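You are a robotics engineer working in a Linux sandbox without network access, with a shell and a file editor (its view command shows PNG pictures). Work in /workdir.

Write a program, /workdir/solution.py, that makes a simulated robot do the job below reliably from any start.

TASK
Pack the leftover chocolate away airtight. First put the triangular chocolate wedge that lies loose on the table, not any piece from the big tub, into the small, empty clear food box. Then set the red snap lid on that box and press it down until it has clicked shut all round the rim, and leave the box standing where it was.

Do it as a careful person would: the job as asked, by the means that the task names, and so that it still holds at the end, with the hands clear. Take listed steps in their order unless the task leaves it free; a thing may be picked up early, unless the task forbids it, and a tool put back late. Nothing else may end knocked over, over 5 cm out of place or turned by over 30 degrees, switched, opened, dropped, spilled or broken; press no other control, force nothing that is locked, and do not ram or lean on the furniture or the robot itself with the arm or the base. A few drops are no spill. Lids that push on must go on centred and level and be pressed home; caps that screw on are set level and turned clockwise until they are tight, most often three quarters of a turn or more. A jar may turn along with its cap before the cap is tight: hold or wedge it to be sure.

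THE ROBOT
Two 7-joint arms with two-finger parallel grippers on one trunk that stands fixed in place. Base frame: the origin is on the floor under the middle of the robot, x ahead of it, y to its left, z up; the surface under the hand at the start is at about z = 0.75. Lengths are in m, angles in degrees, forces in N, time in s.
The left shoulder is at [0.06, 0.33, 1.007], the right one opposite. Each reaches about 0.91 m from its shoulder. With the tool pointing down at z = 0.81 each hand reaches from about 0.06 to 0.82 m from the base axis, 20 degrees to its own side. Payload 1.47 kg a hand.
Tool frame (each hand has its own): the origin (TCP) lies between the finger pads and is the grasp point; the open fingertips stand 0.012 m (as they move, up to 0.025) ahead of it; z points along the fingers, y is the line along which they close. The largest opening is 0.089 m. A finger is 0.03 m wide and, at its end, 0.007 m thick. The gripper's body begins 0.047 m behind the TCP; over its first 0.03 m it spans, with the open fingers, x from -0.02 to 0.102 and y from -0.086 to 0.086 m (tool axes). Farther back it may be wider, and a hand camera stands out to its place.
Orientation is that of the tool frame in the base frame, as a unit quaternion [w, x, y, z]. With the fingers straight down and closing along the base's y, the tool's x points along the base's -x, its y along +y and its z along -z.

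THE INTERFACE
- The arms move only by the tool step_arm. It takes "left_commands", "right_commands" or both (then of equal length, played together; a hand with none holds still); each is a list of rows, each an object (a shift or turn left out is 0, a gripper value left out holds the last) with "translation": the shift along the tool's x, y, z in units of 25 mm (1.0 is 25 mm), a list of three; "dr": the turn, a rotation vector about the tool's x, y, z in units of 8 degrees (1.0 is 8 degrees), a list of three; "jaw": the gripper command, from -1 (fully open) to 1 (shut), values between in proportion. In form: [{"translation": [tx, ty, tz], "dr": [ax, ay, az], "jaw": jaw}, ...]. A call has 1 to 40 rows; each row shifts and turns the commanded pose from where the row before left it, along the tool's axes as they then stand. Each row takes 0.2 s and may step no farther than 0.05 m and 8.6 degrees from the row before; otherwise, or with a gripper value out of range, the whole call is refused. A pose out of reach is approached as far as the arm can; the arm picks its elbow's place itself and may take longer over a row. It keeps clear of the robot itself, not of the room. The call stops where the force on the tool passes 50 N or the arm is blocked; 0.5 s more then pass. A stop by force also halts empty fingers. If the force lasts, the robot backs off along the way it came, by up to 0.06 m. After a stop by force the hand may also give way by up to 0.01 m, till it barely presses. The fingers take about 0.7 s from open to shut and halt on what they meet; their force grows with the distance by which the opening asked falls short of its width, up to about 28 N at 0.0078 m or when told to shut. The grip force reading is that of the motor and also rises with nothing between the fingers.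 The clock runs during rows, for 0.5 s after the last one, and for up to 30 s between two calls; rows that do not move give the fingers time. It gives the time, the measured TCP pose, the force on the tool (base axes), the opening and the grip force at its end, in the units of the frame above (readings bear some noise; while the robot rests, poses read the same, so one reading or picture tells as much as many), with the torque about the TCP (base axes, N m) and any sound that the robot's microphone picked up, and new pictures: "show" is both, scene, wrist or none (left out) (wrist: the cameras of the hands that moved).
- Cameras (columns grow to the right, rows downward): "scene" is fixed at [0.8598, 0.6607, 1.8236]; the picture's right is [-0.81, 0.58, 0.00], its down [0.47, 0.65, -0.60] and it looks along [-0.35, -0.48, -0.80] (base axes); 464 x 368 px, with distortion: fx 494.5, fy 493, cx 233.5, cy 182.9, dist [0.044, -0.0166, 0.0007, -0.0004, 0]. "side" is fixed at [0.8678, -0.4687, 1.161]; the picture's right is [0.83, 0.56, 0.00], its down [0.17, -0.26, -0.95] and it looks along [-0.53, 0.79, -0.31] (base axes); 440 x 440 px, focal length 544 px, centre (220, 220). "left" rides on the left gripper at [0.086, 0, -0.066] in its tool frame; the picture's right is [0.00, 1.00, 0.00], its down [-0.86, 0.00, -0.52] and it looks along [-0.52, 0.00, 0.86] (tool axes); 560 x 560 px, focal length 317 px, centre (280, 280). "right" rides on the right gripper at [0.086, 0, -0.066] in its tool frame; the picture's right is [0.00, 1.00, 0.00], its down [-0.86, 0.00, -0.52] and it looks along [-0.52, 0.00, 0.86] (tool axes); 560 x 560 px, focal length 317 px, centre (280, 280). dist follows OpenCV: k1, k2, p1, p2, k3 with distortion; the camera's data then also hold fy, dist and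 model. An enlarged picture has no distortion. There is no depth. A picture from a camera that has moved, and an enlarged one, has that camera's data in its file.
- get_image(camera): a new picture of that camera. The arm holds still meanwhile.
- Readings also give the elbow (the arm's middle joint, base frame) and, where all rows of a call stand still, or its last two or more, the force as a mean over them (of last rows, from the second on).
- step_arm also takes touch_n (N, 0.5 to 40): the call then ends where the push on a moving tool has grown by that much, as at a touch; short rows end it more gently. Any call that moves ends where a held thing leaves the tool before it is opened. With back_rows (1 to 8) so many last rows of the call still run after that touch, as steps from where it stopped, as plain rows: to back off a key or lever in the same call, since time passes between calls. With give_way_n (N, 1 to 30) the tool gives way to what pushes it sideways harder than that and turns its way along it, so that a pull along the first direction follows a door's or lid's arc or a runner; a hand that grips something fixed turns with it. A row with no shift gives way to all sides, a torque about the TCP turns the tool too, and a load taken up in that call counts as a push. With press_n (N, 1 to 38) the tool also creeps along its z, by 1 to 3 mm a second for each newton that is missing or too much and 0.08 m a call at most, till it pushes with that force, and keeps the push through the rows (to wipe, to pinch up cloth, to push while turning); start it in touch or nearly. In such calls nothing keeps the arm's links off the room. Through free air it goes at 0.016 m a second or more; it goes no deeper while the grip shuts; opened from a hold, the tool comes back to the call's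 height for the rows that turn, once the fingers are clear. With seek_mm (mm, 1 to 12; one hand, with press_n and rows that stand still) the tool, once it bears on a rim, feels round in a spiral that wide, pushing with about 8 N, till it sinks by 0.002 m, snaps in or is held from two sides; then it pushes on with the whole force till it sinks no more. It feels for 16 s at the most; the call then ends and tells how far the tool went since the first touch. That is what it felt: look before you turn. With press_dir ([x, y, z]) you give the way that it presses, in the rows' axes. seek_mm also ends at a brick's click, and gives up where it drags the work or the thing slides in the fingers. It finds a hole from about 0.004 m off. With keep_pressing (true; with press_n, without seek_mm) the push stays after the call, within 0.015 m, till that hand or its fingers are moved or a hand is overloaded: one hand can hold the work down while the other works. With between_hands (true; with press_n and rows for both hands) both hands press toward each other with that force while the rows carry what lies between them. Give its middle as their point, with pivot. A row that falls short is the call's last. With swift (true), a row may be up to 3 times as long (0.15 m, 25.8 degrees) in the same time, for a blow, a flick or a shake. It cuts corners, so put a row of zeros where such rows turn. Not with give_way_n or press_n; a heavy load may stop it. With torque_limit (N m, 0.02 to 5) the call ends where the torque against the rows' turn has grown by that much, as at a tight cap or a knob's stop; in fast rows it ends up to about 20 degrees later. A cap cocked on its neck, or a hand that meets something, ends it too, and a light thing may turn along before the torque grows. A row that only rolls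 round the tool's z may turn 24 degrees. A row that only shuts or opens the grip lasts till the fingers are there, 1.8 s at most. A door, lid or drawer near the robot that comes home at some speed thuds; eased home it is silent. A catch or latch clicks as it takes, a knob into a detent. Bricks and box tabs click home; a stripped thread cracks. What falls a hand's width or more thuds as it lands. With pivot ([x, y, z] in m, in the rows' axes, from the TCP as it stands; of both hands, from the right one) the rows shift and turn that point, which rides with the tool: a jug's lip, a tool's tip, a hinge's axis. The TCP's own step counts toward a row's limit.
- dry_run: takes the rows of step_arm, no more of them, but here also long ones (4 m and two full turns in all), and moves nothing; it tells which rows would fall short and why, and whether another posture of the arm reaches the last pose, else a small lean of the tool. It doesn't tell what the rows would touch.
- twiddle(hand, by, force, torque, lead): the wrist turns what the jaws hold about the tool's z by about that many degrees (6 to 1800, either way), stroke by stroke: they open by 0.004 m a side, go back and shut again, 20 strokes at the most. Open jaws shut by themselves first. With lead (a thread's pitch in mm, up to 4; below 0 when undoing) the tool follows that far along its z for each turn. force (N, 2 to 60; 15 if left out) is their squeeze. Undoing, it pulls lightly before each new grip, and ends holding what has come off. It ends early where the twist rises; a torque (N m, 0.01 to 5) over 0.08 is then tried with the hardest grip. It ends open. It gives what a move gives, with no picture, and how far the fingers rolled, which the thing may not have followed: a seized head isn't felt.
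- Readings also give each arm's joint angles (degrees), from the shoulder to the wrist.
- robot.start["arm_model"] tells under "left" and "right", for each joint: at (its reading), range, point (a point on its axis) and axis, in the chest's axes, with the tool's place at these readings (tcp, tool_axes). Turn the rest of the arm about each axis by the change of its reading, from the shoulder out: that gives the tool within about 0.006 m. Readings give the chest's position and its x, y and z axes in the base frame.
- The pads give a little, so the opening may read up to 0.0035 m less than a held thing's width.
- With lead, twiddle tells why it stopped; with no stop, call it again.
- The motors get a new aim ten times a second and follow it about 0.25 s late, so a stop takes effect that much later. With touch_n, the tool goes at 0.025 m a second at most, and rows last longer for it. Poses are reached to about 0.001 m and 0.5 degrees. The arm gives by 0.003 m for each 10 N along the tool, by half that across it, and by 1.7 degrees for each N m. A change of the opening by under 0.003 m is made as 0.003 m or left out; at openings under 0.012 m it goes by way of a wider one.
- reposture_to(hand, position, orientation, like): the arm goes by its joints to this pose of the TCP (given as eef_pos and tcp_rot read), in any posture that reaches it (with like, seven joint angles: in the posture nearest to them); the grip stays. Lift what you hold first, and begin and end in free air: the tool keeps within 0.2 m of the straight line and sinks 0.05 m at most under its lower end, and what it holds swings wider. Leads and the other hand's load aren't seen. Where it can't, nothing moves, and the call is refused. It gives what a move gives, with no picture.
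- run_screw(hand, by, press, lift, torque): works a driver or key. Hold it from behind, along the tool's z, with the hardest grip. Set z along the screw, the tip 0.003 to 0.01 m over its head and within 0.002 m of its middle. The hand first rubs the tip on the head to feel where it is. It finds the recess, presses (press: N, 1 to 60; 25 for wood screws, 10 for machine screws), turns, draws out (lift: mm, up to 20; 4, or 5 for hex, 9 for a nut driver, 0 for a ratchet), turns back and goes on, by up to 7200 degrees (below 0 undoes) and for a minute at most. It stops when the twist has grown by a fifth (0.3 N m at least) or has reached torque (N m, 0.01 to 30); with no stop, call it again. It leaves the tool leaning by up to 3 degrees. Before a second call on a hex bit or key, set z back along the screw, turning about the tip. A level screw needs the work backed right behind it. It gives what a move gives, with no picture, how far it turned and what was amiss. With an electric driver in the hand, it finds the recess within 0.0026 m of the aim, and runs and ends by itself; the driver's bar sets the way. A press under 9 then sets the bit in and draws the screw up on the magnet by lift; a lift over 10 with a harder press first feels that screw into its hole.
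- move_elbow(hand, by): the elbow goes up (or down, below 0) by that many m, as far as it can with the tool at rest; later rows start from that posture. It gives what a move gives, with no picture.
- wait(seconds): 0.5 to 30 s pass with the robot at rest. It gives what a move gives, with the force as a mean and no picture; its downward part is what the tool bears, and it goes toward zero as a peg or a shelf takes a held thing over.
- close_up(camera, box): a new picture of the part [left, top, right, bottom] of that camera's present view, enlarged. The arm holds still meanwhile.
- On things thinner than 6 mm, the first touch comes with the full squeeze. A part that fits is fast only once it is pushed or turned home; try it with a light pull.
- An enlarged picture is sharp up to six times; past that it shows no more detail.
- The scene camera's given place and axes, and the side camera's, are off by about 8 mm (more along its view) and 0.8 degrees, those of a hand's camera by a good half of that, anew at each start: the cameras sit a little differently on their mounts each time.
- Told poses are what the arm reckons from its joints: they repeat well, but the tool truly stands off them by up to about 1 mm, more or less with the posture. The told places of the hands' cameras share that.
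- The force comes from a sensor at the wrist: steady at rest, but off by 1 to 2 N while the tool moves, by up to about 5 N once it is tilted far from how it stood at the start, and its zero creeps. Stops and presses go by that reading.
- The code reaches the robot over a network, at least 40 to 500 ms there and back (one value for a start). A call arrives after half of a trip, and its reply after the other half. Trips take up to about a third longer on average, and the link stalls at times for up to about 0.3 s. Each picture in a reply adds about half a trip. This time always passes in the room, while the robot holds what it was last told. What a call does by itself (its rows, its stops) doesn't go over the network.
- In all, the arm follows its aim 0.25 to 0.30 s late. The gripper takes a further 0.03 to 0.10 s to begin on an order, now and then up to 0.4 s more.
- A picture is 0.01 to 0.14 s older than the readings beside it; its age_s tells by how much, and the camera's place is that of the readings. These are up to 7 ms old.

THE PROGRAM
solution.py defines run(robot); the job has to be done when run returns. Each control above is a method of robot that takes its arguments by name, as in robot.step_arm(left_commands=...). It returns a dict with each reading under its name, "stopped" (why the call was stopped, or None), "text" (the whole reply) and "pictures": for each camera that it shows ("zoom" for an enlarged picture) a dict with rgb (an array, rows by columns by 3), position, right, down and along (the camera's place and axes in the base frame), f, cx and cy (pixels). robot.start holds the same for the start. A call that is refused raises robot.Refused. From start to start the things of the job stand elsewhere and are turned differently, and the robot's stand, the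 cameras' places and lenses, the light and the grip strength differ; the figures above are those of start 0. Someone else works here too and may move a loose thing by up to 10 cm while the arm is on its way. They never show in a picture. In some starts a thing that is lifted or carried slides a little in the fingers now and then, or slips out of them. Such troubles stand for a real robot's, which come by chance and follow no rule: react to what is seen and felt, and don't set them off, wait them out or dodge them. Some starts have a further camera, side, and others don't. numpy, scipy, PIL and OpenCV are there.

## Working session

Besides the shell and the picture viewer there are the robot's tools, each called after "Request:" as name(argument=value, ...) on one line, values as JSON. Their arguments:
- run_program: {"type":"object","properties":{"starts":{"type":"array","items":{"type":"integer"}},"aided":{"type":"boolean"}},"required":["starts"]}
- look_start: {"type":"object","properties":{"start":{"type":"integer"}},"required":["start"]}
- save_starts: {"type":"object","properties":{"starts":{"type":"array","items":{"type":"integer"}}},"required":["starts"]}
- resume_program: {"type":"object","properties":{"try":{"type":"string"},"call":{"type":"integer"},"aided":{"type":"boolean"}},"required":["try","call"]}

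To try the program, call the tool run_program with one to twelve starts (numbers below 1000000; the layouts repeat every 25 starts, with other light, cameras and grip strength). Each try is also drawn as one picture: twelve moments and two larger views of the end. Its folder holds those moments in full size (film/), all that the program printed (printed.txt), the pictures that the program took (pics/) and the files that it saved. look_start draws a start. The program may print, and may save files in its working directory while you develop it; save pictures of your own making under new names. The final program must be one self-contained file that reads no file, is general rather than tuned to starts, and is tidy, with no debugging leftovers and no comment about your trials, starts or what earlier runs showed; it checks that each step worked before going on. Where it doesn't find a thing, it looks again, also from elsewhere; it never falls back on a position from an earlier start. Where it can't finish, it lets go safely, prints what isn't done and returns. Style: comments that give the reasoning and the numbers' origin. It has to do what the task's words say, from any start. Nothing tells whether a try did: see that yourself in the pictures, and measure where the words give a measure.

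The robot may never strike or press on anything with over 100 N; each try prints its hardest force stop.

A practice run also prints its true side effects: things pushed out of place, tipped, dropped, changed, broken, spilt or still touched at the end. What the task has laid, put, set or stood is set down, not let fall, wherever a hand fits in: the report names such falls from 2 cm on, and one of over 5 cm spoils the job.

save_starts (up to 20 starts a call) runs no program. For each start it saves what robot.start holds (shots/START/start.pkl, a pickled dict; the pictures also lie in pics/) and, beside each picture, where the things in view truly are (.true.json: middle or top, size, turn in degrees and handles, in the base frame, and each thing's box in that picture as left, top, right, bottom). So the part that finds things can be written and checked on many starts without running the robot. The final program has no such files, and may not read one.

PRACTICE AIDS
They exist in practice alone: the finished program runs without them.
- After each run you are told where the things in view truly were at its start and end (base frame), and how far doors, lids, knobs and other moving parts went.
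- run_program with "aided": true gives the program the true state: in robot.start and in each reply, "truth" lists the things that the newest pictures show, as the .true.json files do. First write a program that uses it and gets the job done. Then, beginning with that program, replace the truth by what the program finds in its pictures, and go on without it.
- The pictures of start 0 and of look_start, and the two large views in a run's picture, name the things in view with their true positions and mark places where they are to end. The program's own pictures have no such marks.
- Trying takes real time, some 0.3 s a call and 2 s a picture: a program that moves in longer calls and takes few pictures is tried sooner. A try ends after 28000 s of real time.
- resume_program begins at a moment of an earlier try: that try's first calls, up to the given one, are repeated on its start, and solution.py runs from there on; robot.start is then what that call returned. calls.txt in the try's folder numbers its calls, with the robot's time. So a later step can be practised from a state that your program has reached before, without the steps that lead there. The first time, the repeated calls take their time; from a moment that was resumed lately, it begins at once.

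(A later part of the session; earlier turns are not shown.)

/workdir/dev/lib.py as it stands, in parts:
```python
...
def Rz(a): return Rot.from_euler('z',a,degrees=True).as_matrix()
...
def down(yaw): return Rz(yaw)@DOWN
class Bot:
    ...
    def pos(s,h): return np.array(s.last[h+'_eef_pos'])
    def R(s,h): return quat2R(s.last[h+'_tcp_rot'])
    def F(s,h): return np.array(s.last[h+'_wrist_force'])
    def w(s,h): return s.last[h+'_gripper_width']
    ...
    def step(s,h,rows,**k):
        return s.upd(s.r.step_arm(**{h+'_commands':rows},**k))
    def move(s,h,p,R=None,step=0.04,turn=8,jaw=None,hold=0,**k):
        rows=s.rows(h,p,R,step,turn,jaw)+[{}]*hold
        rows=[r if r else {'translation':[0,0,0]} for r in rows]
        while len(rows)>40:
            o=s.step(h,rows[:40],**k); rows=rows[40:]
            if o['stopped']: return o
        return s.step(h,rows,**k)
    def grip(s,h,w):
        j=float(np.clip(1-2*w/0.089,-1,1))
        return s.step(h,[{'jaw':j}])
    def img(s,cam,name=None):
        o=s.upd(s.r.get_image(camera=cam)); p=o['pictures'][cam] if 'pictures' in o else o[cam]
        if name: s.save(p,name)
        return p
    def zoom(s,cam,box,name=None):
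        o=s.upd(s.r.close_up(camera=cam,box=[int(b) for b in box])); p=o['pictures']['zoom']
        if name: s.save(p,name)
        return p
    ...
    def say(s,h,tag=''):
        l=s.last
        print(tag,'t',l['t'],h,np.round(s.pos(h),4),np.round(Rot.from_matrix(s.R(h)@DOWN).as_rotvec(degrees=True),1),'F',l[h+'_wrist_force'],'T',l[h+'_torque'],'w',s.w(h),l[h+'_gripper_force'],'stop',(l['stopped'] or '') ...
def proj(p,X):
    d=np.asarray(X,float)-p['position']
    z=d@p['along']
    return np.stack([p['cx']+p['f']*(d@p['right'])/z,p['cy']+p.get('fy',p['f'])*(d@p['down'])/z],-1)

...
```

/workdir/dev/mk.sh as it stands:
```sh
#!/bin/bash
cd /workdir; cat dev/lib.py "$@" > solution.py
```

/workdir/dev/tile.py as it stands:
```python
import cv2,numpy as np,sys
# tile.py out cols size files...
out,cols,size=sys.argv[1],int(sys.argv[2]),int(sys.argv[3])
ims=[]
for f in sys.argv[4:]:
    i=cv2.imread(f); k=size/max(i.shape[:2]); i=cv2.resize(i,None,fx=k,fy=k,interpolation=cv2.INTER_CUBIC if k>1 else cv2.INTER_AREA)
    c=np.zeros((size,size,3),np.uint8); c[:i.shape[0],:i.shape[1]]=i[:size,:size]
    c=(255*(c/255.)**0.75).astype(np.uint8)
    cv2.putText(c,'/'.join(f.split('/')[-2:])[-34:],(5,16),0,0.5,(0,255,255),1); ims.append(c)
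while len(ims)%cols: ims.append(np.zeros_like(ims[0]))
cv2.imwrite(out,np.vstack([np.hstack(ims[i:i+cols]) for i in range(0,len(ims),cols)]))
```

```bash
cd /workdir; cat runs/010*/printed.txt | grep -v "> stopped in row" | sed "s/'name': //g; s/'size': \[[^]]*\], //g; s/stop stopped in row/stop/" | cut -c1-230; cd runs/010*;  python3 ../../dev/tile.py ../../view/a.png 3 520 e0.png e1.png e2.png
```

```text
touch t 53.9 right [0.5255 0.0452 0.8398] [ -0.1  -0.3 -87.1] F [0.0, 0.0, 1.0] T [0.02, 0.02, 0.0] w 0.0 21.4 stop 12 (right hand): the force on the tool changed by as mu
    keys [('stopped in row 12 (right hand)', "the force on the tool changed by as much as was asked; the commanded pose now lies on the row's line, as far along as the tool got")]
press 5 t 56.1 right [0.5259 0.0455 0.8396] [  0.1  -0.3 -87.1] F [-1.2, -1.2, 5.2] T [-0.02, 0.07, 0.0] w 0.0 21.9 stop 
press 10 t 58.2 right [0.5259 0.0456 0.8395] [  0.4  -0.3 -87.1] F [-1.1, -1.2, 9.1] T [-0.04, 0.07, -0.01] w 0.0 21.8 stop 
press 15 t 60.5 right [0.5264 0.0463 0.8395] [  0.4  -0.4 -87.1] F [-3.4, -3.2, 14.9] T [-0.07, 0.1, -0.01] w 0.0 21.8 stop 
press 20 t 62.6 right [0.5273 0.0467 0.8394] [  0.6  -0.5 -87.1] F [-3.4, -3.1, 18.8] T [-0.11, 0.1, -0.01] w 0.0 22.0 stop 
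press 25 t 64.8 right [0.5279 0.0475 0.8392] [  0.8  -0.5 -87.1] F [-6.3, -5.6, 24.8] T [-0.15, 0.16, -0.02] w 0.0 22.5 stop 
press 30 t 67.0 right [0.5285 0.048  0.839 ] [  1.   -0.6 -87.1] F [-6.3, -5.7, 29.7] T [-0.21, 0.18, -0.02] w 0.0 21.9 stop 
press 38 t 69.2 right [0.5294 0.0489 0.839 ] [  1.3  -0.9 -87.1] F [-7.7, -6.9, 36.2] T [-0.27, 0.19, -0.03] w 0.0 22.0 stop 
touch t 70.2 right [0.5305 0.0487 0.8398] [  0.5  -0.6 -87.1] F [-0.4, -0.3, 2.6] T [0.01, 0.06, 0.0] w 0.0 22.2 stop 2 (right hand): the force on the tool changed by as muc
    keys [('stopped in row 2 (right hand)', "the force on the tool changed by as much as was asked; the commanded pose now lies on the row's line, as far along as the tool got")]
touch t 73.9 right [0.5247 0.0447 0.8397] [ -0.5  -0.1 -87.1] F [0.2, 0.4, 0.4] T [-0.02, 0.01, -0.02] w 0.0 22.0 stop 12 (right hand): the force on the tool changed by as mu
    keys [('stopped in row 12 (right hand)', "the force on the tool changed by as much as was asked; the commanded pose now lies on the row's line, as far along as the tool got")]
e0 {'lid', 'centre': [0.529, 0.049, 0.811], 'yaw': -86.0, 'tilt': 0, 'foot_top_z': [0.802, 0.819]} {'food box', 'centre': [0.529, 0.049, 0.78], 'yaw': 94.0, 'tilt': 0, 'foot_top_z': [0.75, 0.811]}
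touch t 79.0 right [0.5221 0.0954 0.8398] [  0.3  -0.3 -86.9] F [-0.1, 0.1, 0.5] T [0.0, -0.02, 0.0] w 0.0 22.1 stop 13 (right hand): the force on the tool changed by as mu
    keys [('stopped in row 13 (right hand)', "the force on the tool changed by as much as was asked; the commanded pose now lies on the row's line, as far along as the tool got")]
press 5 t 81.2 right [0.5224 0.0957 0.8396] [  0.5  -0.3 -86.9] F [-1.6, -0.4, 5.7] T [-0.04, -0.01, -0.04] w 0.0 21.8 stop 
press 10 t 83.4 right [0.5229 0.0963 0.8392] [  0.5  -0.4 -86.9] F [-2.5, -1.4, 9.7] T [-0.11, 0.03, -0.02] w 0.0 22.1 stop 
press 15 t 85.6 right [0.5233 0.0968 0.8391] [  0.8  -0.4 -86.9] F [-2.6, -1.9, 13.4] T [-0.12, 0.03, -0.03] w 0.0 21.7 stop 
press 20 t 87.8 right [0.5239 0.0974 0.839 ] [  0.9  -0.5 -86.9] F [-4.6, -3.6, 20.0] T [-0.21, 0.06, -0.02] w 0.0 22.1 stop 
press 25 t 90.0 right [0.5248 0.098  0.8391] [  1.1  -0.6 -86.9] F [-4.8, -3.9, 24.8] T [-0.26, 0.07, -0.03] w 0.0 21.8 stop 
press 30 t 92.2 right [0.5255 0.0986 0.8387] [  1.4  -0.6 -87. ] F [-5.5, -4.6, 29.9] T [-0.34, 0.08, -0.05] w 0.0 22.3 stop 
press 38 t 94.4 right [0.5265 0.0999 0.8387] [  1.6  -0.9 -87. ] F [-6.9, -6.0, 37.4] T [-0.45, 0.1, -0.05] w 0.0 22.2 stop 
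touch t 95.7 right [0.5279 0.1005 0.8397] [  1.   -0.9 -87.1] F [-1.0, -1.7, 4.1] T [-0.06, 0.04, -0.02] w 0.0 22.1 stop 4 (right hand): the force on the tool changed by as muc
    keys [('stopped in row 4 (right hand)', "the force on the tool changed by as much as was asked; the commanded pose now lies on the row's line, as far along as the tool got")]
touch t 99.6 right [0.5214 0.096  0.84  ] [ -0.9   0.4 -87.1] F [0.2, -0.2, 0.8] T [0.01, 0.05, -0.01] w 0.0 21.8 stop 12 (right hand): the force on the tool changed by as mu
    keys [('stopped in row 12 (right hand)', "the force on the tool changed by as much as was asked; the commanded pose now lies on the row's line, as far along as the tool got")]
e1 {'lid', 'centre': [0.535, 0.054, 0.811], 'yaw': -86.0, 'tilt': 0, 'foot_top_z': [0.802, 0.819]} {'food box', 'centre': [0.535, 0.054, 0.78], 'yaw': 94.0, 'tilt': 0, 'foot_top_z': [0.75, 0.811]}
touch t 104.3 right [ 0.529  -0.0051  0.8433] [  0.   -0.5 -87.1] F [0.0, 0.0, 0.8] T [-0.01, 0.01, -0.01] w 0.0 21.9 stop 8 (right hand): the force on the tool changed by as muc
    keys [('stopped in row 8 (right hand)', "the force on the tool changed by as much as was asked; the commanded pose now lies on the row's line, as far along as the tool got")]
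press 5 t 106.5 right [ 0.5293 -0.005   0.8431] [  0.   -0.8 -87.1] F [-1.4, -0.9, 5.1] T [-0.11, 0.05, 0.0] w 0.0 22.5 stop 
press 10 t 108.7 right [ 0.5295 -0.0048  0.843 ] [  0.   -0.9 -87.1] F [-2.1, -2.1, 9.6] T [-0.2, 0.08, -0.02] w 0.0 22.1 stop 
press 15 t 110.9 right [ 0.53   -0.0046  0.8429] [  0.   -0.9 -87.1] F [-4.4, -2.7, 15.3] T [-0.28, 0.13, -0.04] w 0.0 21.0 stop 
press 20 t 113.1 right [ 0.5303 -0.0041  0.8427] [  0.1  -1.1 -87.1] F [-5.5, -4.2, 21.0] T [-0.4, 0.15, -0.05] w 0.0 21.8 stop 
press 25 t 115.2 right [ 0.5311 -0.0038  0.843 ] [  0.3  -1.3 -87.1] F [-7.1, -4.3, 25.3] T [-0.47, 0.17, -0.07] w 0.0 22.6 stop 
press 30 t 117.5 right [ 0.5315 -0.0032  0.843 ] [  0.3  -1.5 -87.2] F [-7.5, -5.6, 29.4] T [-0.55, 0.2, -0.08] w 0.0 21.9 stop 
press 38 t 119.6 right [ 0.5327 -0.0026  0.8427] [  0.4  -1.6 -87.2] F [-9.5, -6.8, 37.7] T [-0.71, 0.25, -0.09] w 0.0 22.2 stop 
touch t 120.8 right [ 0.5342 -0.0028  0.8435] [  0.4  -1.8 -87.2] F [-0.1, -1.2, 2.3] T [-0.08, 0.01, 0.0] w 0.0 22.6 stop 3 (right hand): the force on the tool changed by as muc
    keys [('stopped in row 3 (right hand)', "the force on the tool changed by as much as was asked; the commanded pose now lies on the row's line, as far along as the tool got")]
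touch t 123.8 right [ 0.5279 -0.0045  0.8433] [ -0.1  -0.1 -87.2] F [0.0, -0.3, 0.7] T [0.03, 0.0, -0.01] w 0.0 22.1 stop 8 (right hand): the force on the tool changed by as muc
    keys [('stopped in row 8 (right hand)', "the force on the tool changed by as much as was asked; the commanded pose now lies on the row's line, as far along as the tool got")]
e2 {'lid', 'centre': [0.538, 0.057, 0.811], 'yaw': -86.0, 'tilt': 0, 'foot_top_z': [0.802, 0.819]} {'food box', 'centre': [0.539, 0.057, 0.78], 'yaw': 94.0, 'tilt': 0, 'foot_top_z': [0.75, 0.811]}
```

View /workdir/view/a.png

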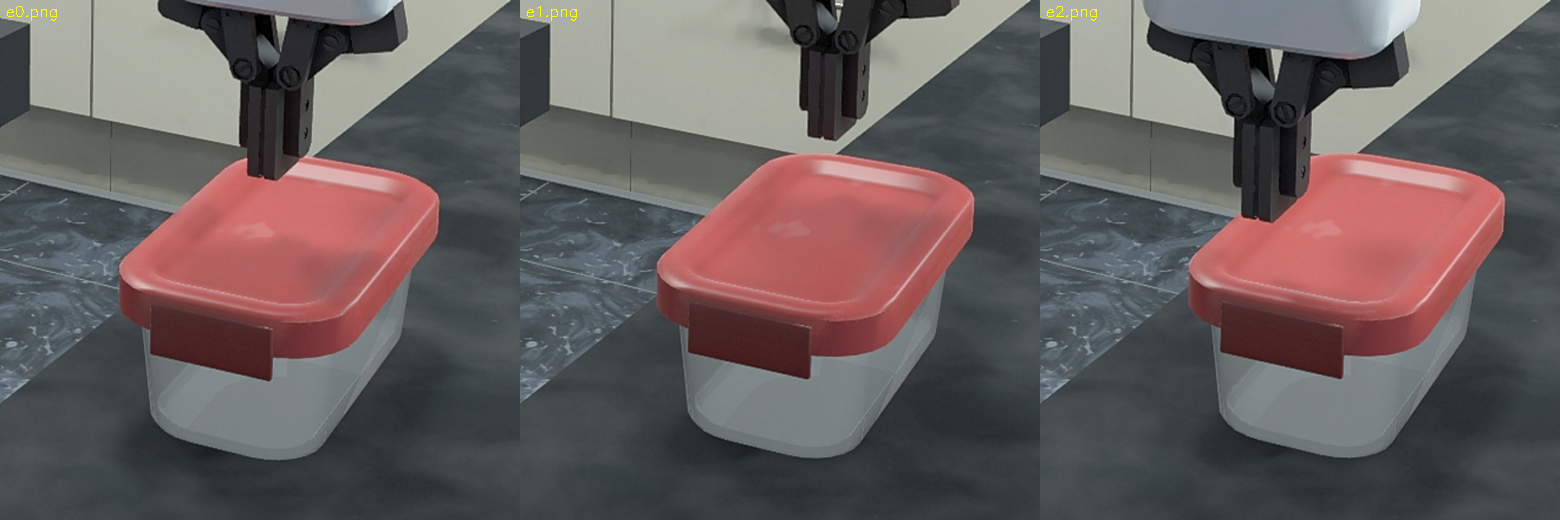

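```bash
cd /workdir; tail -4 runs/010*/calls.txt; cat >> dev/lib.py <<'E'
def snd(o):
    for l in o['text'].split('\n'):
        if not l.startswith(('t:','left_','right_','chest','right joints','left joints','stopped in row')): print('   >',l[:200])
def brief(t): return (t['name'],t['centre'],t['yaw'],t['tilt'],t['foot_top_z'])
def zs(b,name,X,r=60,cam='side'):
    p=b.img(cam); uv=proj(p,X); H,W=p['rgb'].shape[:2]; u=np.clip(uv,r,[W-r,H-r]); b.zoom(cam,[u[0]-r,u[1]-r,u[0]+r,u[1]+r],name); print(name,[brief(b.truth[k]) for k in ('lid','food box')])
E
cat > dev/e7.py <<'E'
def run(robot):
    b=Bot(robot); h='right'
    b.img('side'); t=b.truth['lid']
    L=np.array(t['centre']); yaw=t['yaw']+90
    out=Rz(yaw)@np.array([-1.,0,0]); R=Rz(yaw)@down(-90); half=0.049
    g=np.array([L[0],L[1],L[2]+0.005+0.0252])+out*(half-0.007)
    b.move(h,g+[0,0,0.02],R,jaw=1-2*0.028/0.089)
    b.move(h,g+[0,0,0.006],R)
    b.move(h,g-[0,0,0.004],R,step=0.001,touch_n=2)
    snd(b.grip(h,0)); b.say(h,'shut')
    for k in range(3):
        o=b.move(h,g+[0,0,0.005*(k+1)],R,step=0.002); b.say(h,'lift'); snd(o)
        zs(b,'l%d'%k,L)
E
dev/mk.sh dev/e7.py
```

```text
77 123.8 s step_arm
78 124.8 s step_arm
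79 124.8 s get_image
80 124.9 s close_up
```

Request:
resume_program(try="010_start7", call=78, aided=true)

```text
start 7: the program ran to its end; ended at 135 s after 14 calls; force stops 0; side effects: food box was pushed out of place; food box/cap is still touched; picture: runs/011_start7/film.png
truly, at the start (base frame, m): chocolate wedge middle [0.677, 0.218, 0.761], turned -1.0 degrees; food box middle [0.524, 0.045, 0.78], turned 93.0 degrees; lid middle [0.495, -0.2, 0.768], turned -90.0 degrees
truly, at the end (base frame, m): chocolate wedge middle [0.677, 0.218, 0.761], turned -1.0 degrees; food box middle [0.539, 0.056, 0.796], turned 94.0 degrees; lid middle [0.539, 0.056, 0.826], turned -86.0 degrees; chopping board middle [0.858, 0.275, 0.754], turned -93.0 degrees
shut t 130.5 right [0.4961 0.0548 0.8409] [ -0.1   0.1 -85.8] F [0.2, -0.9, 1.9] T [0.06, -0.02, -0.02] w 0.0122 27.7 stop 
lift t 131.7 right [0.4951 0.0533 0.8451] [ -0.3   0.1 -86.2] F [-0.1, 0.0, -0.7] T [0.01, 0.03, -0.01] w 0.0122 27.2 stop 
l0 [('lid', [0.538, 0.055, 0.815], -86.0, 0, [0.806, 0.824]), ('food box', [0.539, 0.055, 0.785], 94.0, 0, [0.754, 0.815])]
lift t 133.2 right [0.4973 0.0547 0.8516] [  0.5   0.  -86.2] F [0.2, -0.3, -1.0] T [0.05, 0.07, -0.01] w 0.0122 27.9 stop 
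l1 [('lid', [0.54, 0.057, 0.822], -86.0, 1, [0.812, 0.831]), ('food box', [0.541, 0.057, 0.791], 94.0, 1, [0.76, 0.823])]
lift t 134.6 right [0.4958 0.054  0.8559] [ -0.1  -0.3 -85.7] F [-0.2, -0.2, -1.0] T [0.03, 0.01, -0.01] w 0.0122 28.1 stop 
l2 [('lid', [0.539, 0.056, 0.826], -86.0, 0, [0.817, 0.835]), ('food box', [0.539, 0.056, 0.796], 94.0, 0, [0.765, 0.827])]
```

Request:
resume_program(try="009_start7", call=34, aided=true)

```text
start 7: the program ran to its end; ended at 59 s after 14 calls; force stops 0; side effects: food box/cap is still touched; picture: runs/012_start7/film.png
truly, at the start (base frame, m): chocolate wedge middle [0.677, 0.218, 0.761], turned -1.0 degrees; food box middle [0.524, 0.045, 0.78], turned 93.0 degrees; lid middle [0.495, -0.2, 0.768], turned -90.0 degrees
truly, at the end (base frame, m): chocolate wedge middle [0.677, 0.218, 0.761], turned -1.0 degrees; food box middle [0.526, 0.046, 0.794], turned 94.0 degrees; lid middle [0.526, 0.046, 0.825], turned -86.0 degrees
shut t 55.4 right [0.4837 0.0428 0.8413] [  0.3   0.1 -85.9] F [0.8, -0.3, 2.5] T [-0.02, -0.07, -0.01] w 0.0122 27.6 stop 
lift t 56.5 right [0.4823 0.043  0.8444] [ -0.3  -0.1 -85.9] F [0.0, 0.0, -1.1] T [-0.01, 0.05, 0.0] w 0.0122 27.7 stop 
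l0 [('lid', [0.525, 0.046, 0.814], -86.0, 1, [0.804, 0.823]), ('food box', [0.525, 0.045, 0.783], 94.0, 1, [0.752, 0.814])]
lift t 58.1 right [0.4838 0.0429 0.8524] [ -0.3  -0.1 -86.4] F [0.0, 0.1, -1.3] T [-0.02, 0.05, -0.01] w 0.0122 27.8 stop 
l1 [('lid', [0.526, 0.045, 0.821], -86.0, 0, [0.812, 0.83]), ('food box', [0.526, 0.045, 0.791], 94.0, 0, [0.76, 0.822])]
lift t 59.3 right [0.4834 0.0429 0.8555] [  0.1   0.3 -85.9] F [0.1, 0.0, -1.4] T [-0.01, 0.05, -0.01] w 0.0122 28.0 stop 
l2 [('lid', [0.526, 0.046, 0.825], -86.0, 0, [0.816, 0.833]), ('food box', [0.526, 0.046, 0.794], 94.0, 0, [0.764, 0.825])]
```

```bash
cd /workdir; cat runs/009*/calls.txt | tr '\n' ';'; cd runs/012*;  python3 ../../dev/tile.py ../../view/a.png 3 520 l0.png l1.png l2.png
```

```text
1 3.0 s reposture_to;2 3.0 s get_image;3 5.2 s reposture_to;4 6.4 s step_arm;5 7.6 s step_arm;6 9.9 s step_arm;7 11.1 s step_arm;8 13.1 s step_arm;9 13.1 s get_image;10 16.3 s step_arm;11 17.5 s step_arm;12 17.6 s get_image;13 17.7 s close_up;14 17.8 s get_image;15 23.2 s step_arm;16 24.3 s wait;17 24.3 s get_image;18 24.4 s close_up;19 25.4 s step_arm;20 26.8 s step_arm;21 26.9 s get_image;22 27.0 s close_up;23 28.0 s step_arm;24 29.0 s step_arm;25 32.8 s step_arm;26 34.5 s step_arm;27 36.4 s step_arm;28 39.7 s step_arm;29 41.5 s step_arm;30 43.3 s step_arm;31 45.1 s step_arm;32 46.9 s step_arm;33 48.8 s step_arm;34 49.8 s step_arm;35 49.8 s get_image;36 49.9 s close_up;37 50.0 s get_image;
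```

```bash
cd /workdir; cat > dev/e8.py <<'E'
def run(robot):
    b=Bot(robot); h='right'
    b.img('side'); B=np.array(b.truth['food box']['centre']); R=b.R(h); p=b.pos(h)
    p=p+[-0.0008,0,0]
    b.move(h,p-[0,0,0.012],R)
    rows=[{'translation':[0,0,0.04]}]+[{'translation':[0,0,0]}]*3
    for k in range(22):
        o=b.step(h,b.rows(h,p-[0,0,0.013+0.001*k],R)+[{'translation':[0,0,0]}]*3); snd(o); b.img(h)
        print(k,np.round(b.pos(h),4),b.F(h),b.last[h+'_torque'],b.w(h),brief(b.truth['lid'])[1:],brief(b.truth['food box'])[1:4])
        if b.F(h)[2]>15: break
    zs(b,'a',B+[0,0,0.02])
E
dev/mk.sh dev/e8.py
```

```text
(no output)
```

Request:
resume_program(try="009_start7", call=14, aided=true)

```text
start 7: the program ran to its end; ended at 52 s after 48 calls; force stops 0; side effects: food box/cap is still touched; picture: runs/013_start7/film.png
truly, at the start (base frame, m): chocolate wedge middle [0.677, 0.218, 0.761], turned -1.0 degrees; food box middle [0.524, 0.045, 0.78], turned 93.0 degrees; lid middle [0.495, -0.2, 0.768], turned -90.0 degrees
truly, at the end (base frame, m): chocolate wedge middle [0.677, 0.218, 0.761], turned -1.0 degrees; food box middle [0.525, 0.046, 0.78], turned 93.0 degrees; lid middle [0.525, 0.046, 0.809], turned -87.0 degrees; foil wrapper middle [0.918, 0.023, 0.751], its own corners [[0.869, 0.031, 0.751], [0.897, -0.022, 0.751], [0.967, 0.015, 0.75], [0.939, 0.068, 0.751]], 100% lying open; chopping board middle [0.858, 0.275, 0.754], turned -93.0 degrees; foil wrapper middle [0.921, 0.017, 0.751], its own corners [[0.871, 0.013, 0.751], [0.911, -0.032, 0.751], [0.971, 0.02, 0.751], [0.932, 0.066, 0.751]], 100% lying open
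truly, parts that move: kitchen scale tare button slides from 0 (shut) to 2 (open) mm: -0 at the start, -0 to -0 on the way, -0 at the end
 -0.01] 0.0122 ([0.525, 0.046, 0.821], -87.0, 1, [0.811, 0.831]) ([0.524, 0.045, 0.78], 93.0, 0)
7 [0.4813 0.043  0.85  ] [-0.2  0.2 -0.2] [-0.02, -0.02, -0.01] 0.0122 ([0.524, 0.045, 0.82], -87.0, 0, [0.811, 0.829]) ([0.524, 0.045, 0.78], 93.0, 0)
8 [0.4815 0.0428 0.8487] [-0.2  0.  -0.2] [0.0, -0.02, -0.01] 0.0122 ([0.524, 0.045, 0.819], -87.0, 0, [0.81, 0.827]) ([0.524, 0.045, 0.78], 93.0, 0)
9 [0.481  0.0419 0.8476] [ 0.   0.2 -0.3] [0.01, 0.03, 0.01] 0.0122 ([0.524, 0.044, 0.818], -87.0, 0, [0.809, 0.826]) ([0.524, 0.045, 0.78], 93.0, 0)
10 [0.4816 0.043  0.8472] [ 0.1 -0.1 -0.2] [0.0, 0.03, -0.01] 0.0122 ([0.525, 0.046, 0.818], -87.0, 0, [0.809, 0.827]) ([0.524, 0.045, 0.78], 93.0, 0)
11 [0.4812 0.0428 0.846 ] [ 0.2  0.  -0.2] [0.0, 0.04, -0.01] 0.0122 ([0.524, 0.045, 0.816], -87.0, 1, [0.807, 0.826]) ([0.524, 0.045, 0.78], 93.0, 0)
12 [0.4811 0.0428 0.845 ] [ 0.2  0.2 -0.4] [-0.04, 0.05, -0.01] 0.0122 ([0.524, 0.045, 0.815], -87.0, 0, [0.806, 0.825]) ([0.524, 0.045, 0.78], 93.0, 0)
13 [0.4818 0.0427 0.8437] [ 0.2  0.1 -0.3] [-0.01, 0.05, 0.0] 0.0122 ([0.525, 0.045, 0.814], -87.0, 0, [0.805, 0.823]) ([0.525, 0.045, 0.78], 93.0, 0)
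14 [0.4821 0.0427 0.8427] [ 0.2  0.2 -0.3] [-0.02, 0.04, -0.01] 0.0122 ([0.525, 0.045, 0.813], -87.0, 0, [0.804, 0.821]) ([0.525, 0.045, 0.78], 93.0, 0)
15 [0.4809 0.0426 0.8415] [ 0.4 -0.1 -0.3] [0.01, 0.03, -0.01] 0.0122 ([0.524, 0.045, 0.811], -87.0, 0, [0.803, 0.82]) ([0.524, 0.045, 0.78], 93.0, 0)
16 [0.4808 0.0424 0.8414] [-0.2  0.   0. ] [0.05, 0.01, 0.01] 0.0122 ([0.524, 0.045, 0.812], -87.0, 1, [0.802, 0.821]) ([0.524, 0.045, 0.78], 93.0, 0)
17 [0.4826 0.0432 0.8402] [0.9 0.  2.2] [0.04, -0.07, -0.01] 0.0122 ([0.525, 0.046, 0.811], -87.0, 0, [0.802, 0.819]) ([0.525, 0.046, 0.78], 93.0, 0)
18 [0.4813 0.043  0.8403] [1.1 0.4 3.6] [0.12, -0.09, -0.03] 0.0122 ([0.524, 0.045, 0.811], -87.0, 0, [0.802, 0.819]) ([0.525, 0.045, 0.78], 93.0, 0)
19 [0.4814 0.0431 0.8398] [ 0.6 -0.4  6.7] [0.11, -0.07, -0.02] 0.0122 ([0.524, 0.046, 0.81], -87.0, 1, [0.801, 0.819]) ([0.525, 0.045, 0.78], 93.0, 0)
   > heard: snap
20 [0.4818 0.0428 0.8388] [-0.7 -1.5  9.6] [0.06, -0.01, -0.03] 0.0122 ([0.525, 0.046, 0.809], -87.0, 1, [0.8, 0.819]) ([0.525, 0.046, 0.78], 93.0, 0)
21 [0.4819 0.043  0.8387] [-1.5 -1.4 13.9] [-0.03, 0.07, -0.03] 0.0122 ([0.525, 0.046, 0.809], -87.0, 1, [0.8, 0.819]) ([0.525, 0.046, 0.78], 93.0, 0)
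a [('lid', [0.525, 0.046, 0.809], -87.0, 1, [0.8, 0.819]), ('food box', [0.525, 0.046, 0.78], 93.0, 0, [0.75, 0.811])]
```

```bash
cd /workdir; head -8 runs/013*/printed.txt
```

```text
0 [0.4813 0.043  0.8567] [-0.1  0.1 -0.3] [-0.01, 0.0, -0.01] 0.0122 ([0.524, 0.046, 0.827], -87.0, 0, [0.818, 0.835]) ([0.524, 0.045, 0.78], 93.0, 0)
1 [0.4813 0.0422 0.8556] [-0.1  0.  -0.1] [0.0, 0.01, -0.01] 0.0122 ([0.524, 0.045, 0.826], -87.0, 0, [0.817, 0.834]) ([0.524, 0.045, 0.78], 93.0, 0)
2 [0.4814 0.0432 0.8553] [ 0.1  0.  -0.2] [-0.01, 0.02, 0.0] 0.0122 ([0.524, 0.046, 0.826], -87.0, 0, [0.817, 0.834]) ([0.524, 0.045, 0.78], 93.0, 0)
3 [0.4815 0.0422 0.8534] [ 0.3  0.1 -0.5] [-0.01, 0.06, 0.0] 0.0122 ([0.524, 0.045, 0.823], -87.0, 1, [0.814, 0.833]) ([0.524, 0.045, 0.78], 93.0, 0)
4 [0.4816 0.0432 0.8532] [ 0.5  0.2 -0.4] [-0.03, 0.08, 0.0] 0.0122 ([0.524, 0.046, 0.823], -87.0, 0, [0.815, 0.832]) ([0.524, 0.045, 0.78], 93.0, 0)
5 [0.4809 0.042  0.8513] [-0.1  0.  -0.2] [0.01, -0.01, -0.01] 0.0122 ([0.524, 0.045, 0.821], -87.0, 0, [0.813, 0.83]) ([0.524, 0.045, 0.78], 93.0, 0)
6 [0.4817 0.0434 0.8507] [ 0.1  0.  -0.3] [-0.01, 0.03, -0.01] 0.0122 ([0.525, 0.046, 0.821], -87.0, 1, [0.811, 0.831]) ([0.524, 0.045, 0.78], 93.0, 0)
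7 [0.4813 0.043  0.85  ] [-0.2  0.2 -0.2] [-0.02, -0.02, -0.01] 0.0122 ([0.524, 0.045, 0.82], -87.0, 0, [0.811, 0.829]) ([0.524, 0.045, 0.78], 93.0, 0)
```

```bash
cd /workdir; tail -3 runs/013*/calls.txt; cat > dev/e9.py <<'E'
def run(robot):
    b=Bot(robot); h='right'
    b.img('side'); R=b.R(h); print(brief(b.truth['lid']))
    if b.w(h)>0.005:
        snd(b.move(h,b.pos(h)+[0,0,0.002],R)); snd(b.grip(h,0.028)); snd(b.move(h,b.pos(h)+[0,0,0.02],R)); snd(b.grip(h,0))
    b.img('side'); print(brief(b.truth['lid']))
    for i,(dx,dy) in enumerate([(0,0),(0,-0.041),(0,0.041),(0.062,0),(-0.062,0),(0.05,0.04),(-0.05,-0.04),(0.05,-0.04),(-0.05,0.04),(0,0)]):
        B=np.array(b.truth['food box']['centre']); byaw=b.truth['food box']['yaw']
        c=np.array([B[0],B[1],0.85])+Rz(byaw)@[dx,dy,0]
        b.move(h,c,R)
        o=b.move(h,c-[0,0,0.04],R,step=0.001,touch_n=2); snd(o); z=[b.pos(h)[2]]
        for f in (8,16,24):
            o=b.step(h,[{'translation':[0,0,0]}]*6,press_n=f); snd(o); z.append(b.pos(h)[2])
        snd(b.move(h,c,R)); b.img(h)
        print((dx,dy),np.round(z,4),brief(b.truth['lid'])[1:],brief(b.truth['food box'])[1:4])
    zs(b,'a',B+[0,0,0.02])
E
dev/mk.sh dev/e9.py
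```

```text
60 51.6 s get_image
61 51.7 s get_image
62 51.8 s close_up
```

Request:
resume_program(try="013_start7", call=60, aided=true)

```text
start 7: the program ran to its end; ended at 156 s after 78 calls; force stops 0; side effects: food box was pushed out of place; food box/cap is still touched; picture: runs/014_start7/film.png
truly, at the start (base frame, m): chocolate wedge middle [0.677, 0.218, 0.761], turned -1.0 degrees; food box middle [0.524, 0.045, 0.78], turned 93.0 degrees; lid middle [0.495, -0.2, 0.768], turned -90.0 degrees
truly, at the end (base frame, m): chocolate wedge middle [0.677, 0.218, 0.761], turned -1.0 degrees; food box middle [0.473, -0.006, 0.78], turned 95.0 degrees; lid middle [0.473, -0.006, 0.809], turned -85.0 degrees
('lid', [0.525, 0.046, 0.809], -87.0, 1, [0.8, 0.819])
('lid', [0.526, 0.046, 0.809], -87.0, 0, [0.801, 0.818])
(0, 0) [0.8388 0.8384 0.8381 0.8379] ([0.526, 0.046, 0.809], -87.0, 0, [0.801, 0.818]) ([0.526, 0.046, 0.78], 93.0, 0)
(0, -0.041) [0.8387 0.8382 0.8383 0.8383] ([0.543, 0.047, 0.809], -88.0, 0, [0.801, 0.818]) ([0.543, 0.047, 0.78], 92.0, 0)
(0, 0.041) [0.8386 0.8381 0.838  0.8378] ([0.497, 0.045, 0.809], -87.0, 0, [0.801, 0.818]) ([0.497, 0.045, 0.78], 92.0, 0)
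(0.062, 0) [0.8384 0.8382 0.8382 0.8377] ([0.494, 0.073, 0.809], -87.0, 0, [0.801, 0.818]) ([0.494, 0.073, 0.78], 93.0, 0)
(-0.062, 0) [0.8385 0.8382 0.8379 0.8379] ([0.495, 0.018, 0.809], -87.0, 0, [0.801, 0.818]) ([0.495, 0.018, 0.78], 93.0, 0)
(0.05, 0.04) [0.8388 0.8383 0.8381 0.8378] ([0.474, 0.042, 0.809], -86.0, 0, [0.801, 0.818]) ([0.474, 0.042, 0.78], 94.0, 0)
(-0.05, -0.04) [0.8385 0.8382 0.8379 0.8377] ([0.503, 0.008, 0.809], -86.0, 0, [0.801, 0.818]) ([0.503, 0.008, 0.78], 93.0, 0)
(0.05, -0.04) [0.8387 0.8384 0.8383 0.838 ] ([0.51, 0.037, 0.809], -85.0, 0, [0.801, 0.818]) ([0.51, 0.037, 0.78], 95.0, 0)
(-0.05, 0.04) [0.8385 0.8383 0.8382 0.8379] ([0.473, -0.007, 0.809], -85.0, 0, [0.801, 0.818]) ([0.473, -0.007, 0.78], 95.0, 0)
(0, 0) [0.8386 0.8385 0.8382 0.8379] ([0.473, -0.006, 0.809], -85.0, 0, [0.801, 0.818]) ([0.473, -0.006, 0.78], 95.0, 0)
a [('lid', [0.473, -0.006, 0.809], -85.0, 0, [0.801, 0.818]), ('food box', [0.473, -0.006, 0.78], 95.0, 0, [0.75, 0.811])]
```

Request:
resume_program(try="009_start7", call=34, aided=true)

```text
start 7: the program ran to its end; ended at 144 s after 74 calls; force stops 0; side effects: food box was pushed out of place; food box/cap is still touched; picture: runs/015_start7/film.png
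truly, at the start (base frame, m): chocolate wedge middle [0.677, 0.218, 0.761], turned -1.0 degrees; food box middle [0.524, 0.045, 0.78], turned 93.0 degrees; lid middle [0.495, -0.2, 0.768], turned -90.0 degrees
truly, at the end (base frame, m): chocolate wedge middle [0.677, 0.218, 0.761], turned -1.0 degrees; food box middle [0.474, 0.013, 0.78], turned 96.0 degrees; lid middle [0.474, 0.013, 0.811], turned -84.0 degrees
('lid', [0.525, 0.046, 0.811], -86.0, 0, [0.802, 0.819])
('lid', [0.525, 0.046, 0.811], -86.0, 0, [0.802, 0.819])
(0, 0) [0.8396 0.8395 0.8393 0.8393] ([0.525, 0.045, 0.811], -86.0, 0, [0.802, 0.819]) ([0.525, 0.045, 0.78], 94.0, 0)
(0, -0.041) [0.8399 0.8394 0.8392 0.839 ] ([0.549, 0.047, 0.811], -87.0, 0, [0.802, 0.819]) ([0.549, 0.047, 0.78], 92.0, 0)
(0, 0.041) [0.8399 0.8394 0.8392 0.8391] ([0.505, 0.045, 0.811], -86.0, 0, [0.802, 0.819]) ([0.505, 0.045, 0.78], 94.0, 0)
(0.062, 0) [0.8397 0.8393 0.8391 0.8389] ([0.499, 0.085, 0.811], -85.0, 0, [0.802, 0.819]) ([0.499, 0.085, 0.78], 95.0, 0)
(-0.062, 0) [0.8398 0.8396 0.8394 0.8391] ([0.501, 0.025, 0.811], -86.0, 0, [0.802, 0.819]) ([0.501, 0.025, 0.78], 94.0, 0)
(0.05, 0.04) [0.8401 0.8392 0.839  0.8391] ([0.47, 0.054, 0.811], -85.0, 0, [0.802, 0.819]) ([0.471, 0.054, 0.78], 95.0, 0)
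(-0.05, -0.04) [0.8397 0.8395 0.8391 0.8393] ([0.502, 0.018, 0.811], -85.0, 0, [0.802, 0.819]) ([0.502, 0.018, 0.78], 95.0, 0)
(0.05, -0.04) [0.8398 0.8394 0.8395 0.8393] ([0.512, 0.057, 0.811], -84.0, 0, [0.802, 0.819]) ([0.513, 0.057, 0.78], 96.0, 0)
(-0.05, 0.04) [0.8397 0.8395 0.8393 0.8393] ([0.474, 0.012, 0.811], -84.0, 0, [0.802, 0.819]) ([0.474, 0.012, 0.78], 96.0, 0)
(0, 0) [0.8399 0.8394 0.8391 0.8391] ([0.474, 0.013, 0.811], -84.0, 0, [0.802, 0.819]) ([0.474, 0.013, 0.78], 96.0, 0)
a [('lid', [0.474, 0.013, 0.811], -84.0, 0, [0.802, 0.819]), ('food box', [0.474, 0.013, 0.78], 96.0, 0, [0.75, 0.811])]
```

```bash
cd /workdir; cat >> dev/lib.py <<'E'
def up(b,h,z):
    for _ in range(3):
        p=b.pos(h)
        if abs(p[2]-z)<0.002: break
        snd(b.move(h,[p[0],p[1],z],b.R(h),step=0.01))
def presstest(b,h,R,pts,forces=(4,8,12,16,24)):
    for i,(dx,dy) in enumerate(pts):
        B=np.array(b.truth['food box']['centre']); byaw=b.truth['food box']['yaw']
        c=np.array([B[0],B[1],0.86])+Rz(byaw)@[dx,dy,0]
        b.move(h,c,R); b.move(h,c-[0,0,0.008],R)
        o=b.move(h,c-[0,0,0.04],R,step=0.001,touch_n=2); snd(o); z=[b.pos(h)[2]]
        for f in forces:
            o=b.step(h,[{'translation':[0,0,0]}]*6,press_n=f); z.append(b.pos(h)[2])
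            if 'heard' in o['text']: print('at',f,o.get('heard'))
        up(b,h,0.86); b.img(h)
        print((dx,dy),np.round(z,4),brief(b.truth['lid'])[1:],brief(b.truth['food box'])[1:4])
def pulltest(b,h):
    b.img(h); t=b.truth['lid']
    L=np.array(t['centre']); yaw=t['yaw']+90
    out=Rz(yaw)@np.array([-1.,0,0]); R=Rz(yaw)@down(-90); half=0.049
    g=np.array([L[0],L[1],L[2]+0.005+0.0252])+out*(half-0.007)
    b.move(h,g+[0,0,0.02],R,jaw=1-2*0.028/0.089)
    b.move(h,g+[0,0,0.006],R)
    b.move(h,g-[0,0,0.004],R,step=0.001,touch_n=2)
    snd(b.grip(h,0))
    snd(b.move(h,g+[0,0,0.007],R,step=0.002)); b.img(h); print('pull',b.F(h),brief(b.truth['lid'])[1:],brief(b.truth['food box'])[1:4])
    snd(b.move(h,g+[0,0,0.0005],R,step=0.002)); snd(b.grip(h,0.028)); up(b,h,0.86); b.grip(h,0); b.img(h)
    print('after',brief(b.truth['lid'])[1:],brief(b.truth['food box'])[1:4])
E
cat > dev/e10.py <<'E'
def run(robot):
    b=Bot(robot); h='right'
    R=b.R(h)
    snd(b.grip(h,0.028)); up(b,h,0.86); snd(b.grip(h,0))
    b.img('side'); print(brief(b.truth['lid']))
    pulltest(b,h)
    presstest(b,h,R,[(0,0),(0,0.035),(0,0)])
    pulltest(b,h)
E
dev/mk.sh dev/e10.py; sed -n '46,54p' runs/013*/calls.txt
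```

```text
46 41.2 s get_image
47 42.6 s step_arm
48 42.7 s get_image
49 44.1 s step_arm
50 44.2 s get_image
51 45.6 s step_arm
52 45.7 s get_image
53 47.1 s step_arm
54 47.1 s get_image
```

Request:
resume_program(try="013_start7", call=48, aided=true)

```text
start 7: the program ran to its end; ended at 121 s after 61 calls; force stops 0; side effects: none; picture: runs/016_start7/film.png
truly, at the start (base frame, m): chocolate wedge middle [0.677, 0.218, 0.761], turned -1.0 degrees; food box middle [0.524, 0.045, 0.78], turned 93.0 degrees; lid middle [0.495, -0.2, 0.768], turned -90.0 degrees
truly, at the end (base frame, m): chocolate wedge middle [0.677, 0.218, 0.761], turned -1.0 degrees; food box middle [0.529, 0.049, 0.78], turned 93.0 degrees; lid middle [0.529, 0.049, 0.809], turned -87.0 degrees; chopping board middle [0.858, 0.275, 0.754], turned -93.0 degrees
('lid', [0.524, 0.045, 0.811], -87.0, 0, [0.802, 0.819])
pull [-0.1 -0.1 -0.5] ([0.524, 0.044, 0.817], -87.0, 0, [0.808, 0.825]) ([0.524, 0.045, 0.78], 93.0, 0)
after ([0.525, 0.045, 0.811], -87.0, 0, [0.802, 0.819]) ([0.525, 0.045, 0.78], 93.0, 0)
at 12 snap
(0, 0) [0.8395 0.8394 0.8392 0.8383 0.8381 0.838 ] ([0.526, 0.046, 0.809], -87.0, 0, [0.801, 0.818]) ([0.526, 0.046, 0.78], 93.0, 0)
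(0, 0.035) [0.8423 0.8422 0.842  0.842  0.8419 0.8419] ([0.526, 0.048, 0.809], -87.0, 0, [0.801, 0.818]) ([0.526, 0.048, 0.78], 93.0, 0)
(0, 0) [0.8385 0.8383 0.8383 0.8381 0.8382 0.8381] ([0.528, 0.049, 0.809], -87.0, 0, [0.801, 0.818]) ([0.528, 0.049, 0.78], 93.0, 0)
pull [-0.1  0.1 -1.2] ([0.527, 0.049, 0.813], -87.0, 0, [0.804, 0.822]) ([0.527, 0.049, 0.784], 93.0, 0)
after ([0.529, 0.049, 0.809], -87.0, 0, [0.801, 0.818]) ([0.529, 0.049, 0.78], 93.0, 0)
```

```bash
cd /workdir; cat > dev/e11.py <<'E'
def run(robot):
    b=Bot(robot); h='right'
    b.img('side'); R=b.R(h); p0=b.pos(h)+[-0.0008,0,0]
    B0=np.array(b.truth['food box']['centre']); byaw=b.truth['food box']['yaw']
    Z=[{'translation':[0,0,0]}]*3
    def rel():
        b.img(h); L=b.truth['lid']; B=b.truth['food box']
        return 'rel',np.round(1000*Rz(-byaw)@(np.array(L['centre'])-B['centre']),1).tolist(),'tilt',L['tilt'],B['tilt'],'yaw',L['yaw'],B['yaw'],'box',B['centre'][:2]
    def go(p,step=0.002):
        o=b.step(h,b.rows(h,p,R,step=step)+Z); snd(o)
    # backlash with the skirt 6 mm over the rim
    go(p0-[0,0,0.026])
    for d in ([0,0.005],[0,-0.005],[0,0.005],[0,0],[0.005,0],[-0.005,0],[0.005,0],[0,0]):
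        go(p0-[0,0,0.026]+Rz(byaw)@[d[0],d[1],0],0.001); print('play',d,b.F(h),*rel())
    go(p0,0.004)
    for d in ([0,0.002],[0,-0.002],[0,0.003],[0,-0.003],[0.002,0],[-0.002,0],[0.003,0],[0,0.004],[0.005,0]):
        b.img(h); off=np.array(b.truth['food box']['centre'])-b.truth['lid']['centre']; off[2]=0
        p=b.pos(h)+off+Rz(byaw)@[d[0],d[1],0]; p[2]=p0[2]
        go(p); print('--',d,*rel())
        for dz in (0.017,0.020,0.022,0.024,0.027):
            go(p-[0,0,dz],0.002); print('   ',dz,b.F(h),b.last[h+'_torque'],*rel())
            if b.F(h)[2]>1.5: break
        go(p,0.004)
E
dev/mk.sh dev/e11.py
```

```text
(no output)
```

Request:
resume_program(try="009_start7", call=14, aided=true)

```text
start 7: the program ran to its end; ended at 128 s after 93 calls; force stops 1, the hardest at 51 N; side effects: food box/cap is still touched; picture: runs/017_start7/film.png
truly, at the start (base frame, m): chocolate wedge middle [0.677, 0.218, 0.761], turned -1.0 degrees; food box middle [0.524, 0.045, 0.78], turned 93.0 degrees; lid middle [0.495, -0.2, 0.768], turned -90.0 degrees
truly, at the end (base frame, m): chocolate wedge middle [0.677, 0.218, 0.761], turned -1.0 degrees; food box middle [0.525, 0.046, 0.78], turned 94.0 degrees; lid middle [0.526, 0.05, 0.84], turned -87.0 degrees
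: 1, the hardest at 51 N
-- [0, -0.003] rel [-0.2, -3.0, 60.0] tilt 0 0 yaw -87.0 93.0 box [0.527, 0.047]
   > stops so far: 1, the hardest at 51 N
    0.017 [-0.1  0.  -0.3] [0.01, 0.0, -0.01] rel [-0.2, -4.0, 42.0] tilt 0 0 yaw -87.0 93.0 box [0.527, 0.047]
   > stops so far: 1, the hardest at 51 N
    0.02 [ 0.   0.2 -0.2] [-0.02, 0.02, 0.0] rel [-0.2, -4.0, 39.0] tilt 0 0 yaw -87.0 93.0 box [0.527, 0.047]
   > stops so far: 1, the hardest at 51 N
    0.022 [-0.6 -0.6  3.1] [0.0, 0.07, 0.01] rel [0.8, -4.0, 39.0] tilt 0 0 yaw -87.0 93.0 box [0.527, 0.047]
   > stops so far: 1, the hardest at 51 N
   > stops so far: 1, the hardest at 51 N
-- [0.002, 0] rel [3.0, -0.2, 60.0] tilt 0 0 yaw -87.0 93.0 box [0.527, 0.047]
   > stops so far: 1, the hardest at 51 N
    0.017 [-1.4  0.1  3.5] [-0.26, -0.04, -0.1] rel [3.9, -1.2, 46.0] tilt 4 0 yaw -87.0 93.0 box [0.526, 0.046]
   > stops so far: 1, the hardest at 51 N
   > stops so far: 1, the hardest at 51 N
-- [-0.002, 0] rel [-2.0, -0.9, 62.0] tilt 3 0 yaw -87.0 93.0 box [0.526, 0.047]
   > stops so far: 1, the hardest at 51 N
    0.017 [-1.   0.1  4.9] [0.39, 0.02, 0.1] rel [-0.1, -1.0, 46.0] tilt 6 2 yaw -86.0 93.0 box [0.526, 0.048]
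   > stops so far: 1, the hardest at 51 N
   > stops so far: 1, the hardest at 51 N
-- [0.003, 0] rel [3.0, -0.2, 63.0] tilt 5 0 yaw -87.0 93.0 box [0.526, 0.047]
   > stops so far: 1, the hardest at 51 N
    0.017 [-0.2 -0.2  4.1] [-0.37, 0.04, -0.08] rel [4.0, -0.2, 49.0] tilt 6 0 yaw -87.0 93.0 box [0.526, 0.046]
   > stops so far: 1, the hardest at 51 N
   > stops so far: 1, the hardest at 51 N
-- [0, 0.004] rel [-1.7, 5.1, 60.0] tilt 1 0 yaw -87.0 93.0 box [0.526, 0.047]
   > stops so far: 1, the hardest at 51 N
    0.017 [ 0.2 -0.1 -0.3] [0.0, 0.04, -0.02] rel [-1.8, 4.1, 42.0] tilt 1 0 yaw -87.0 93.0 box [0.526, 0.047]
   > stops so far: 1, the hardest at 51 N
    0.02 [ 0.1 -0.1 -0.3] [0.02, 0.02, -0.01] rel [-0.8, 4.0, 40.0] tilt 1 0 yaw -87.0 93.0 box [0.526, 0.047]
   > stops so far: 1, the hardest at 51 N
    0.022 [-0.4 -0.6  2.5] [0.0, -0.12, -0.03] rel [-0.8, 4.0, 39.0] tilt 1 0 yaw -87.0 93.0 box [0.526, 0.047]
   > stops so far: 1, the hardest at 51 N
   > stops so far: 1, the hardest at 51 N
-- [0.005, 0] rel [5.0, 0.7, 60.0] tilt 1 0 yaw -87.0 93.0 box [0.526, 0.046]
   > stops so far: 1, the hardest at 51 N
    0.017 [-0.7 -0.1  3.8] [-0.25, 0.01, -0.1] rel [5.0, -0.3, 46.0] tilt 5 0 yaw -87.0 94.0 box [0.526, 0.046]
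   > stops so far: 1, the hardest at 51 N
```

```bash
cd /workdir; head -36 runs/017*/printed.txt
```

```text
play [0, 0.005] [ 1.5 -0.1 12.3] rel [1.1, 0.9, 39.0] tilt 2 2 yaw -87.0 94.0 box [0.523, 0.045]
play [0, -0.005] [-6.2 -2.8 20.3] rel [1.0, -0.1, 39.0] tilt 0 0 yaw -87.0 94.0 box [0.526, 0.046]
play [0, 0.005] [ 0.4  0.7 23.9] rel [1.1, 0.9, 39.0] tilt 2 2 yaw -87.0 93.0 box [0.525, 0.046]
play [0, 0] [-0.5  0.3 29.9] rel [1.1, 0.9, 39.0] tilt 2 2 yaw -87.0 93.0 box [0.525, 0.046]
play [0.005, 0] [-1.7 -5.  36.3] rel [1.0, -0.1, 39.0] tilt 0 0 yaw -87.0 94.0 box [0.526, 0.047]
play [-0.005, 0] [-0.9  3.2 39.4] rel [0.0, 0.0, 38.0] tilt 1 1 yaw -87.0 94.0 box [0.525, 0.047]
play [0.005, 0] [-0.3 -1.9 45.6] rel [0.0, 0.0, 39.0] tilt 1 1 yaw -87.0 94.0 box [0.526, 0.047]
   > stops so far: 1, the hardest at 51 N
play [0, 0] [-0.1 -0.1  0.3] rel [0.0, 0.0, 39.0] tilt 1 0 yaw -87.0 93.0 box [0.527, 0.047]
   > stops so far: 1, the hardest at 51 N
   > stops so far: 1, the hardest at 51 N
-- [0, 0.002] rel [0.2, 3.0, 61.0] tilt 1 0 yaw -87.0 93.0 box [0.527, 0.047]
   > stops so far: 1, the hardest at 51 N
    0.017 [ 0.4  0.1 -0.1] [0.01, 0.02, -0.02] rel [-0.9, 2.0, 41.0] tilt 2 0 yaw -87.0 93.0 box [0.527, 0.047]
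   > stops so far: 1, the hardest at 51 N
    0.02 [-0.2 -0.1  1.1] [0.01, -0.08, -0.01] rel [0.1, 2.0, 39.0] tilt 0 0 yaw -87.0 93.0 box [0.527, 0.047]
   > stops so far: 1, the hardest at 51 N
    0.022 [0.3 0.3 2.1] [-0.01, -0.12, -0.02] rel [0.1, 2.0, 39.0] tilt 0 0 yaw -87.0 93.0 box [0.527, 0.047]
   > stops so far: 1, the hardest at 51 N
   > stops so far: 1, the hardest at 51 N
-- [0, -0.002] rel [-0.1, -1.0, 59.0] tilt 0 0 yaw -87.0 93.0 box [0.527, 0.047]
   > stops so far: 1, the hardest at 51 N
    0.017 [0.  0.2 0. ] [-0.02, 0.01, 0.0] rel [-0.1, -2.0, 43.0] tilt 0 0 yaw -87.0 93.0 box [0.527, 0.047]
   > stops so far: 1, the hardest at 51 N
    0.02 [0.2 0.3 0.2] [-0.05, 0.03, 0.0] rel [0.9, -2.0, 40.0] tilt 0 0 yaw -87.0 93.0 box [0.527, 0.047]
   > stops so far: 1, the hardest at 51 N
    0.022 [0.3 0.  3.1] [0.1, 0.0, 0.0] rel [-0.1, -2.0, 39.0] tilt 0 0 yaw -87.0 93.0 box [0.527, 0.047]
   > stops so far: 1, the hardest at 51 N
   > stops so far: 1, the hardest at 51 N
-- [0, 0.003] rel [1.1, 1.9, 59.0] tilt 0 0 yaw -87.0 93.0 box [0.527, 0.047]
   > stops so far: 1, the hardest at 51 N
    0.017 [ 0.  -0.1 -0.2] [0.02, 0.01, -0.01] rel [0.1, 2.0, 43.0] tilt 0 0 yaw -87.0 93.0 box [0.527, 0.047]
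   > stops so far: 1, the hardest at 51 N
    0.02 [ 0.3  0.  -0.2] [0.02, 0.04, -0.01] rel [0.1, 2.0, 39.0] tilt 0 0 yaw -87.0 93.0 box [0.527, 0.047]
   > stops so far: 1, the hardest at 51 N
    0.022 [ 0.4 -0.3  2.7] [0.0, -0.1, -0.01] rel [0.1, 2.0, 39.0] tilt 1 0 yaw -87.0 93.0 box [0.527, 0.047]
```

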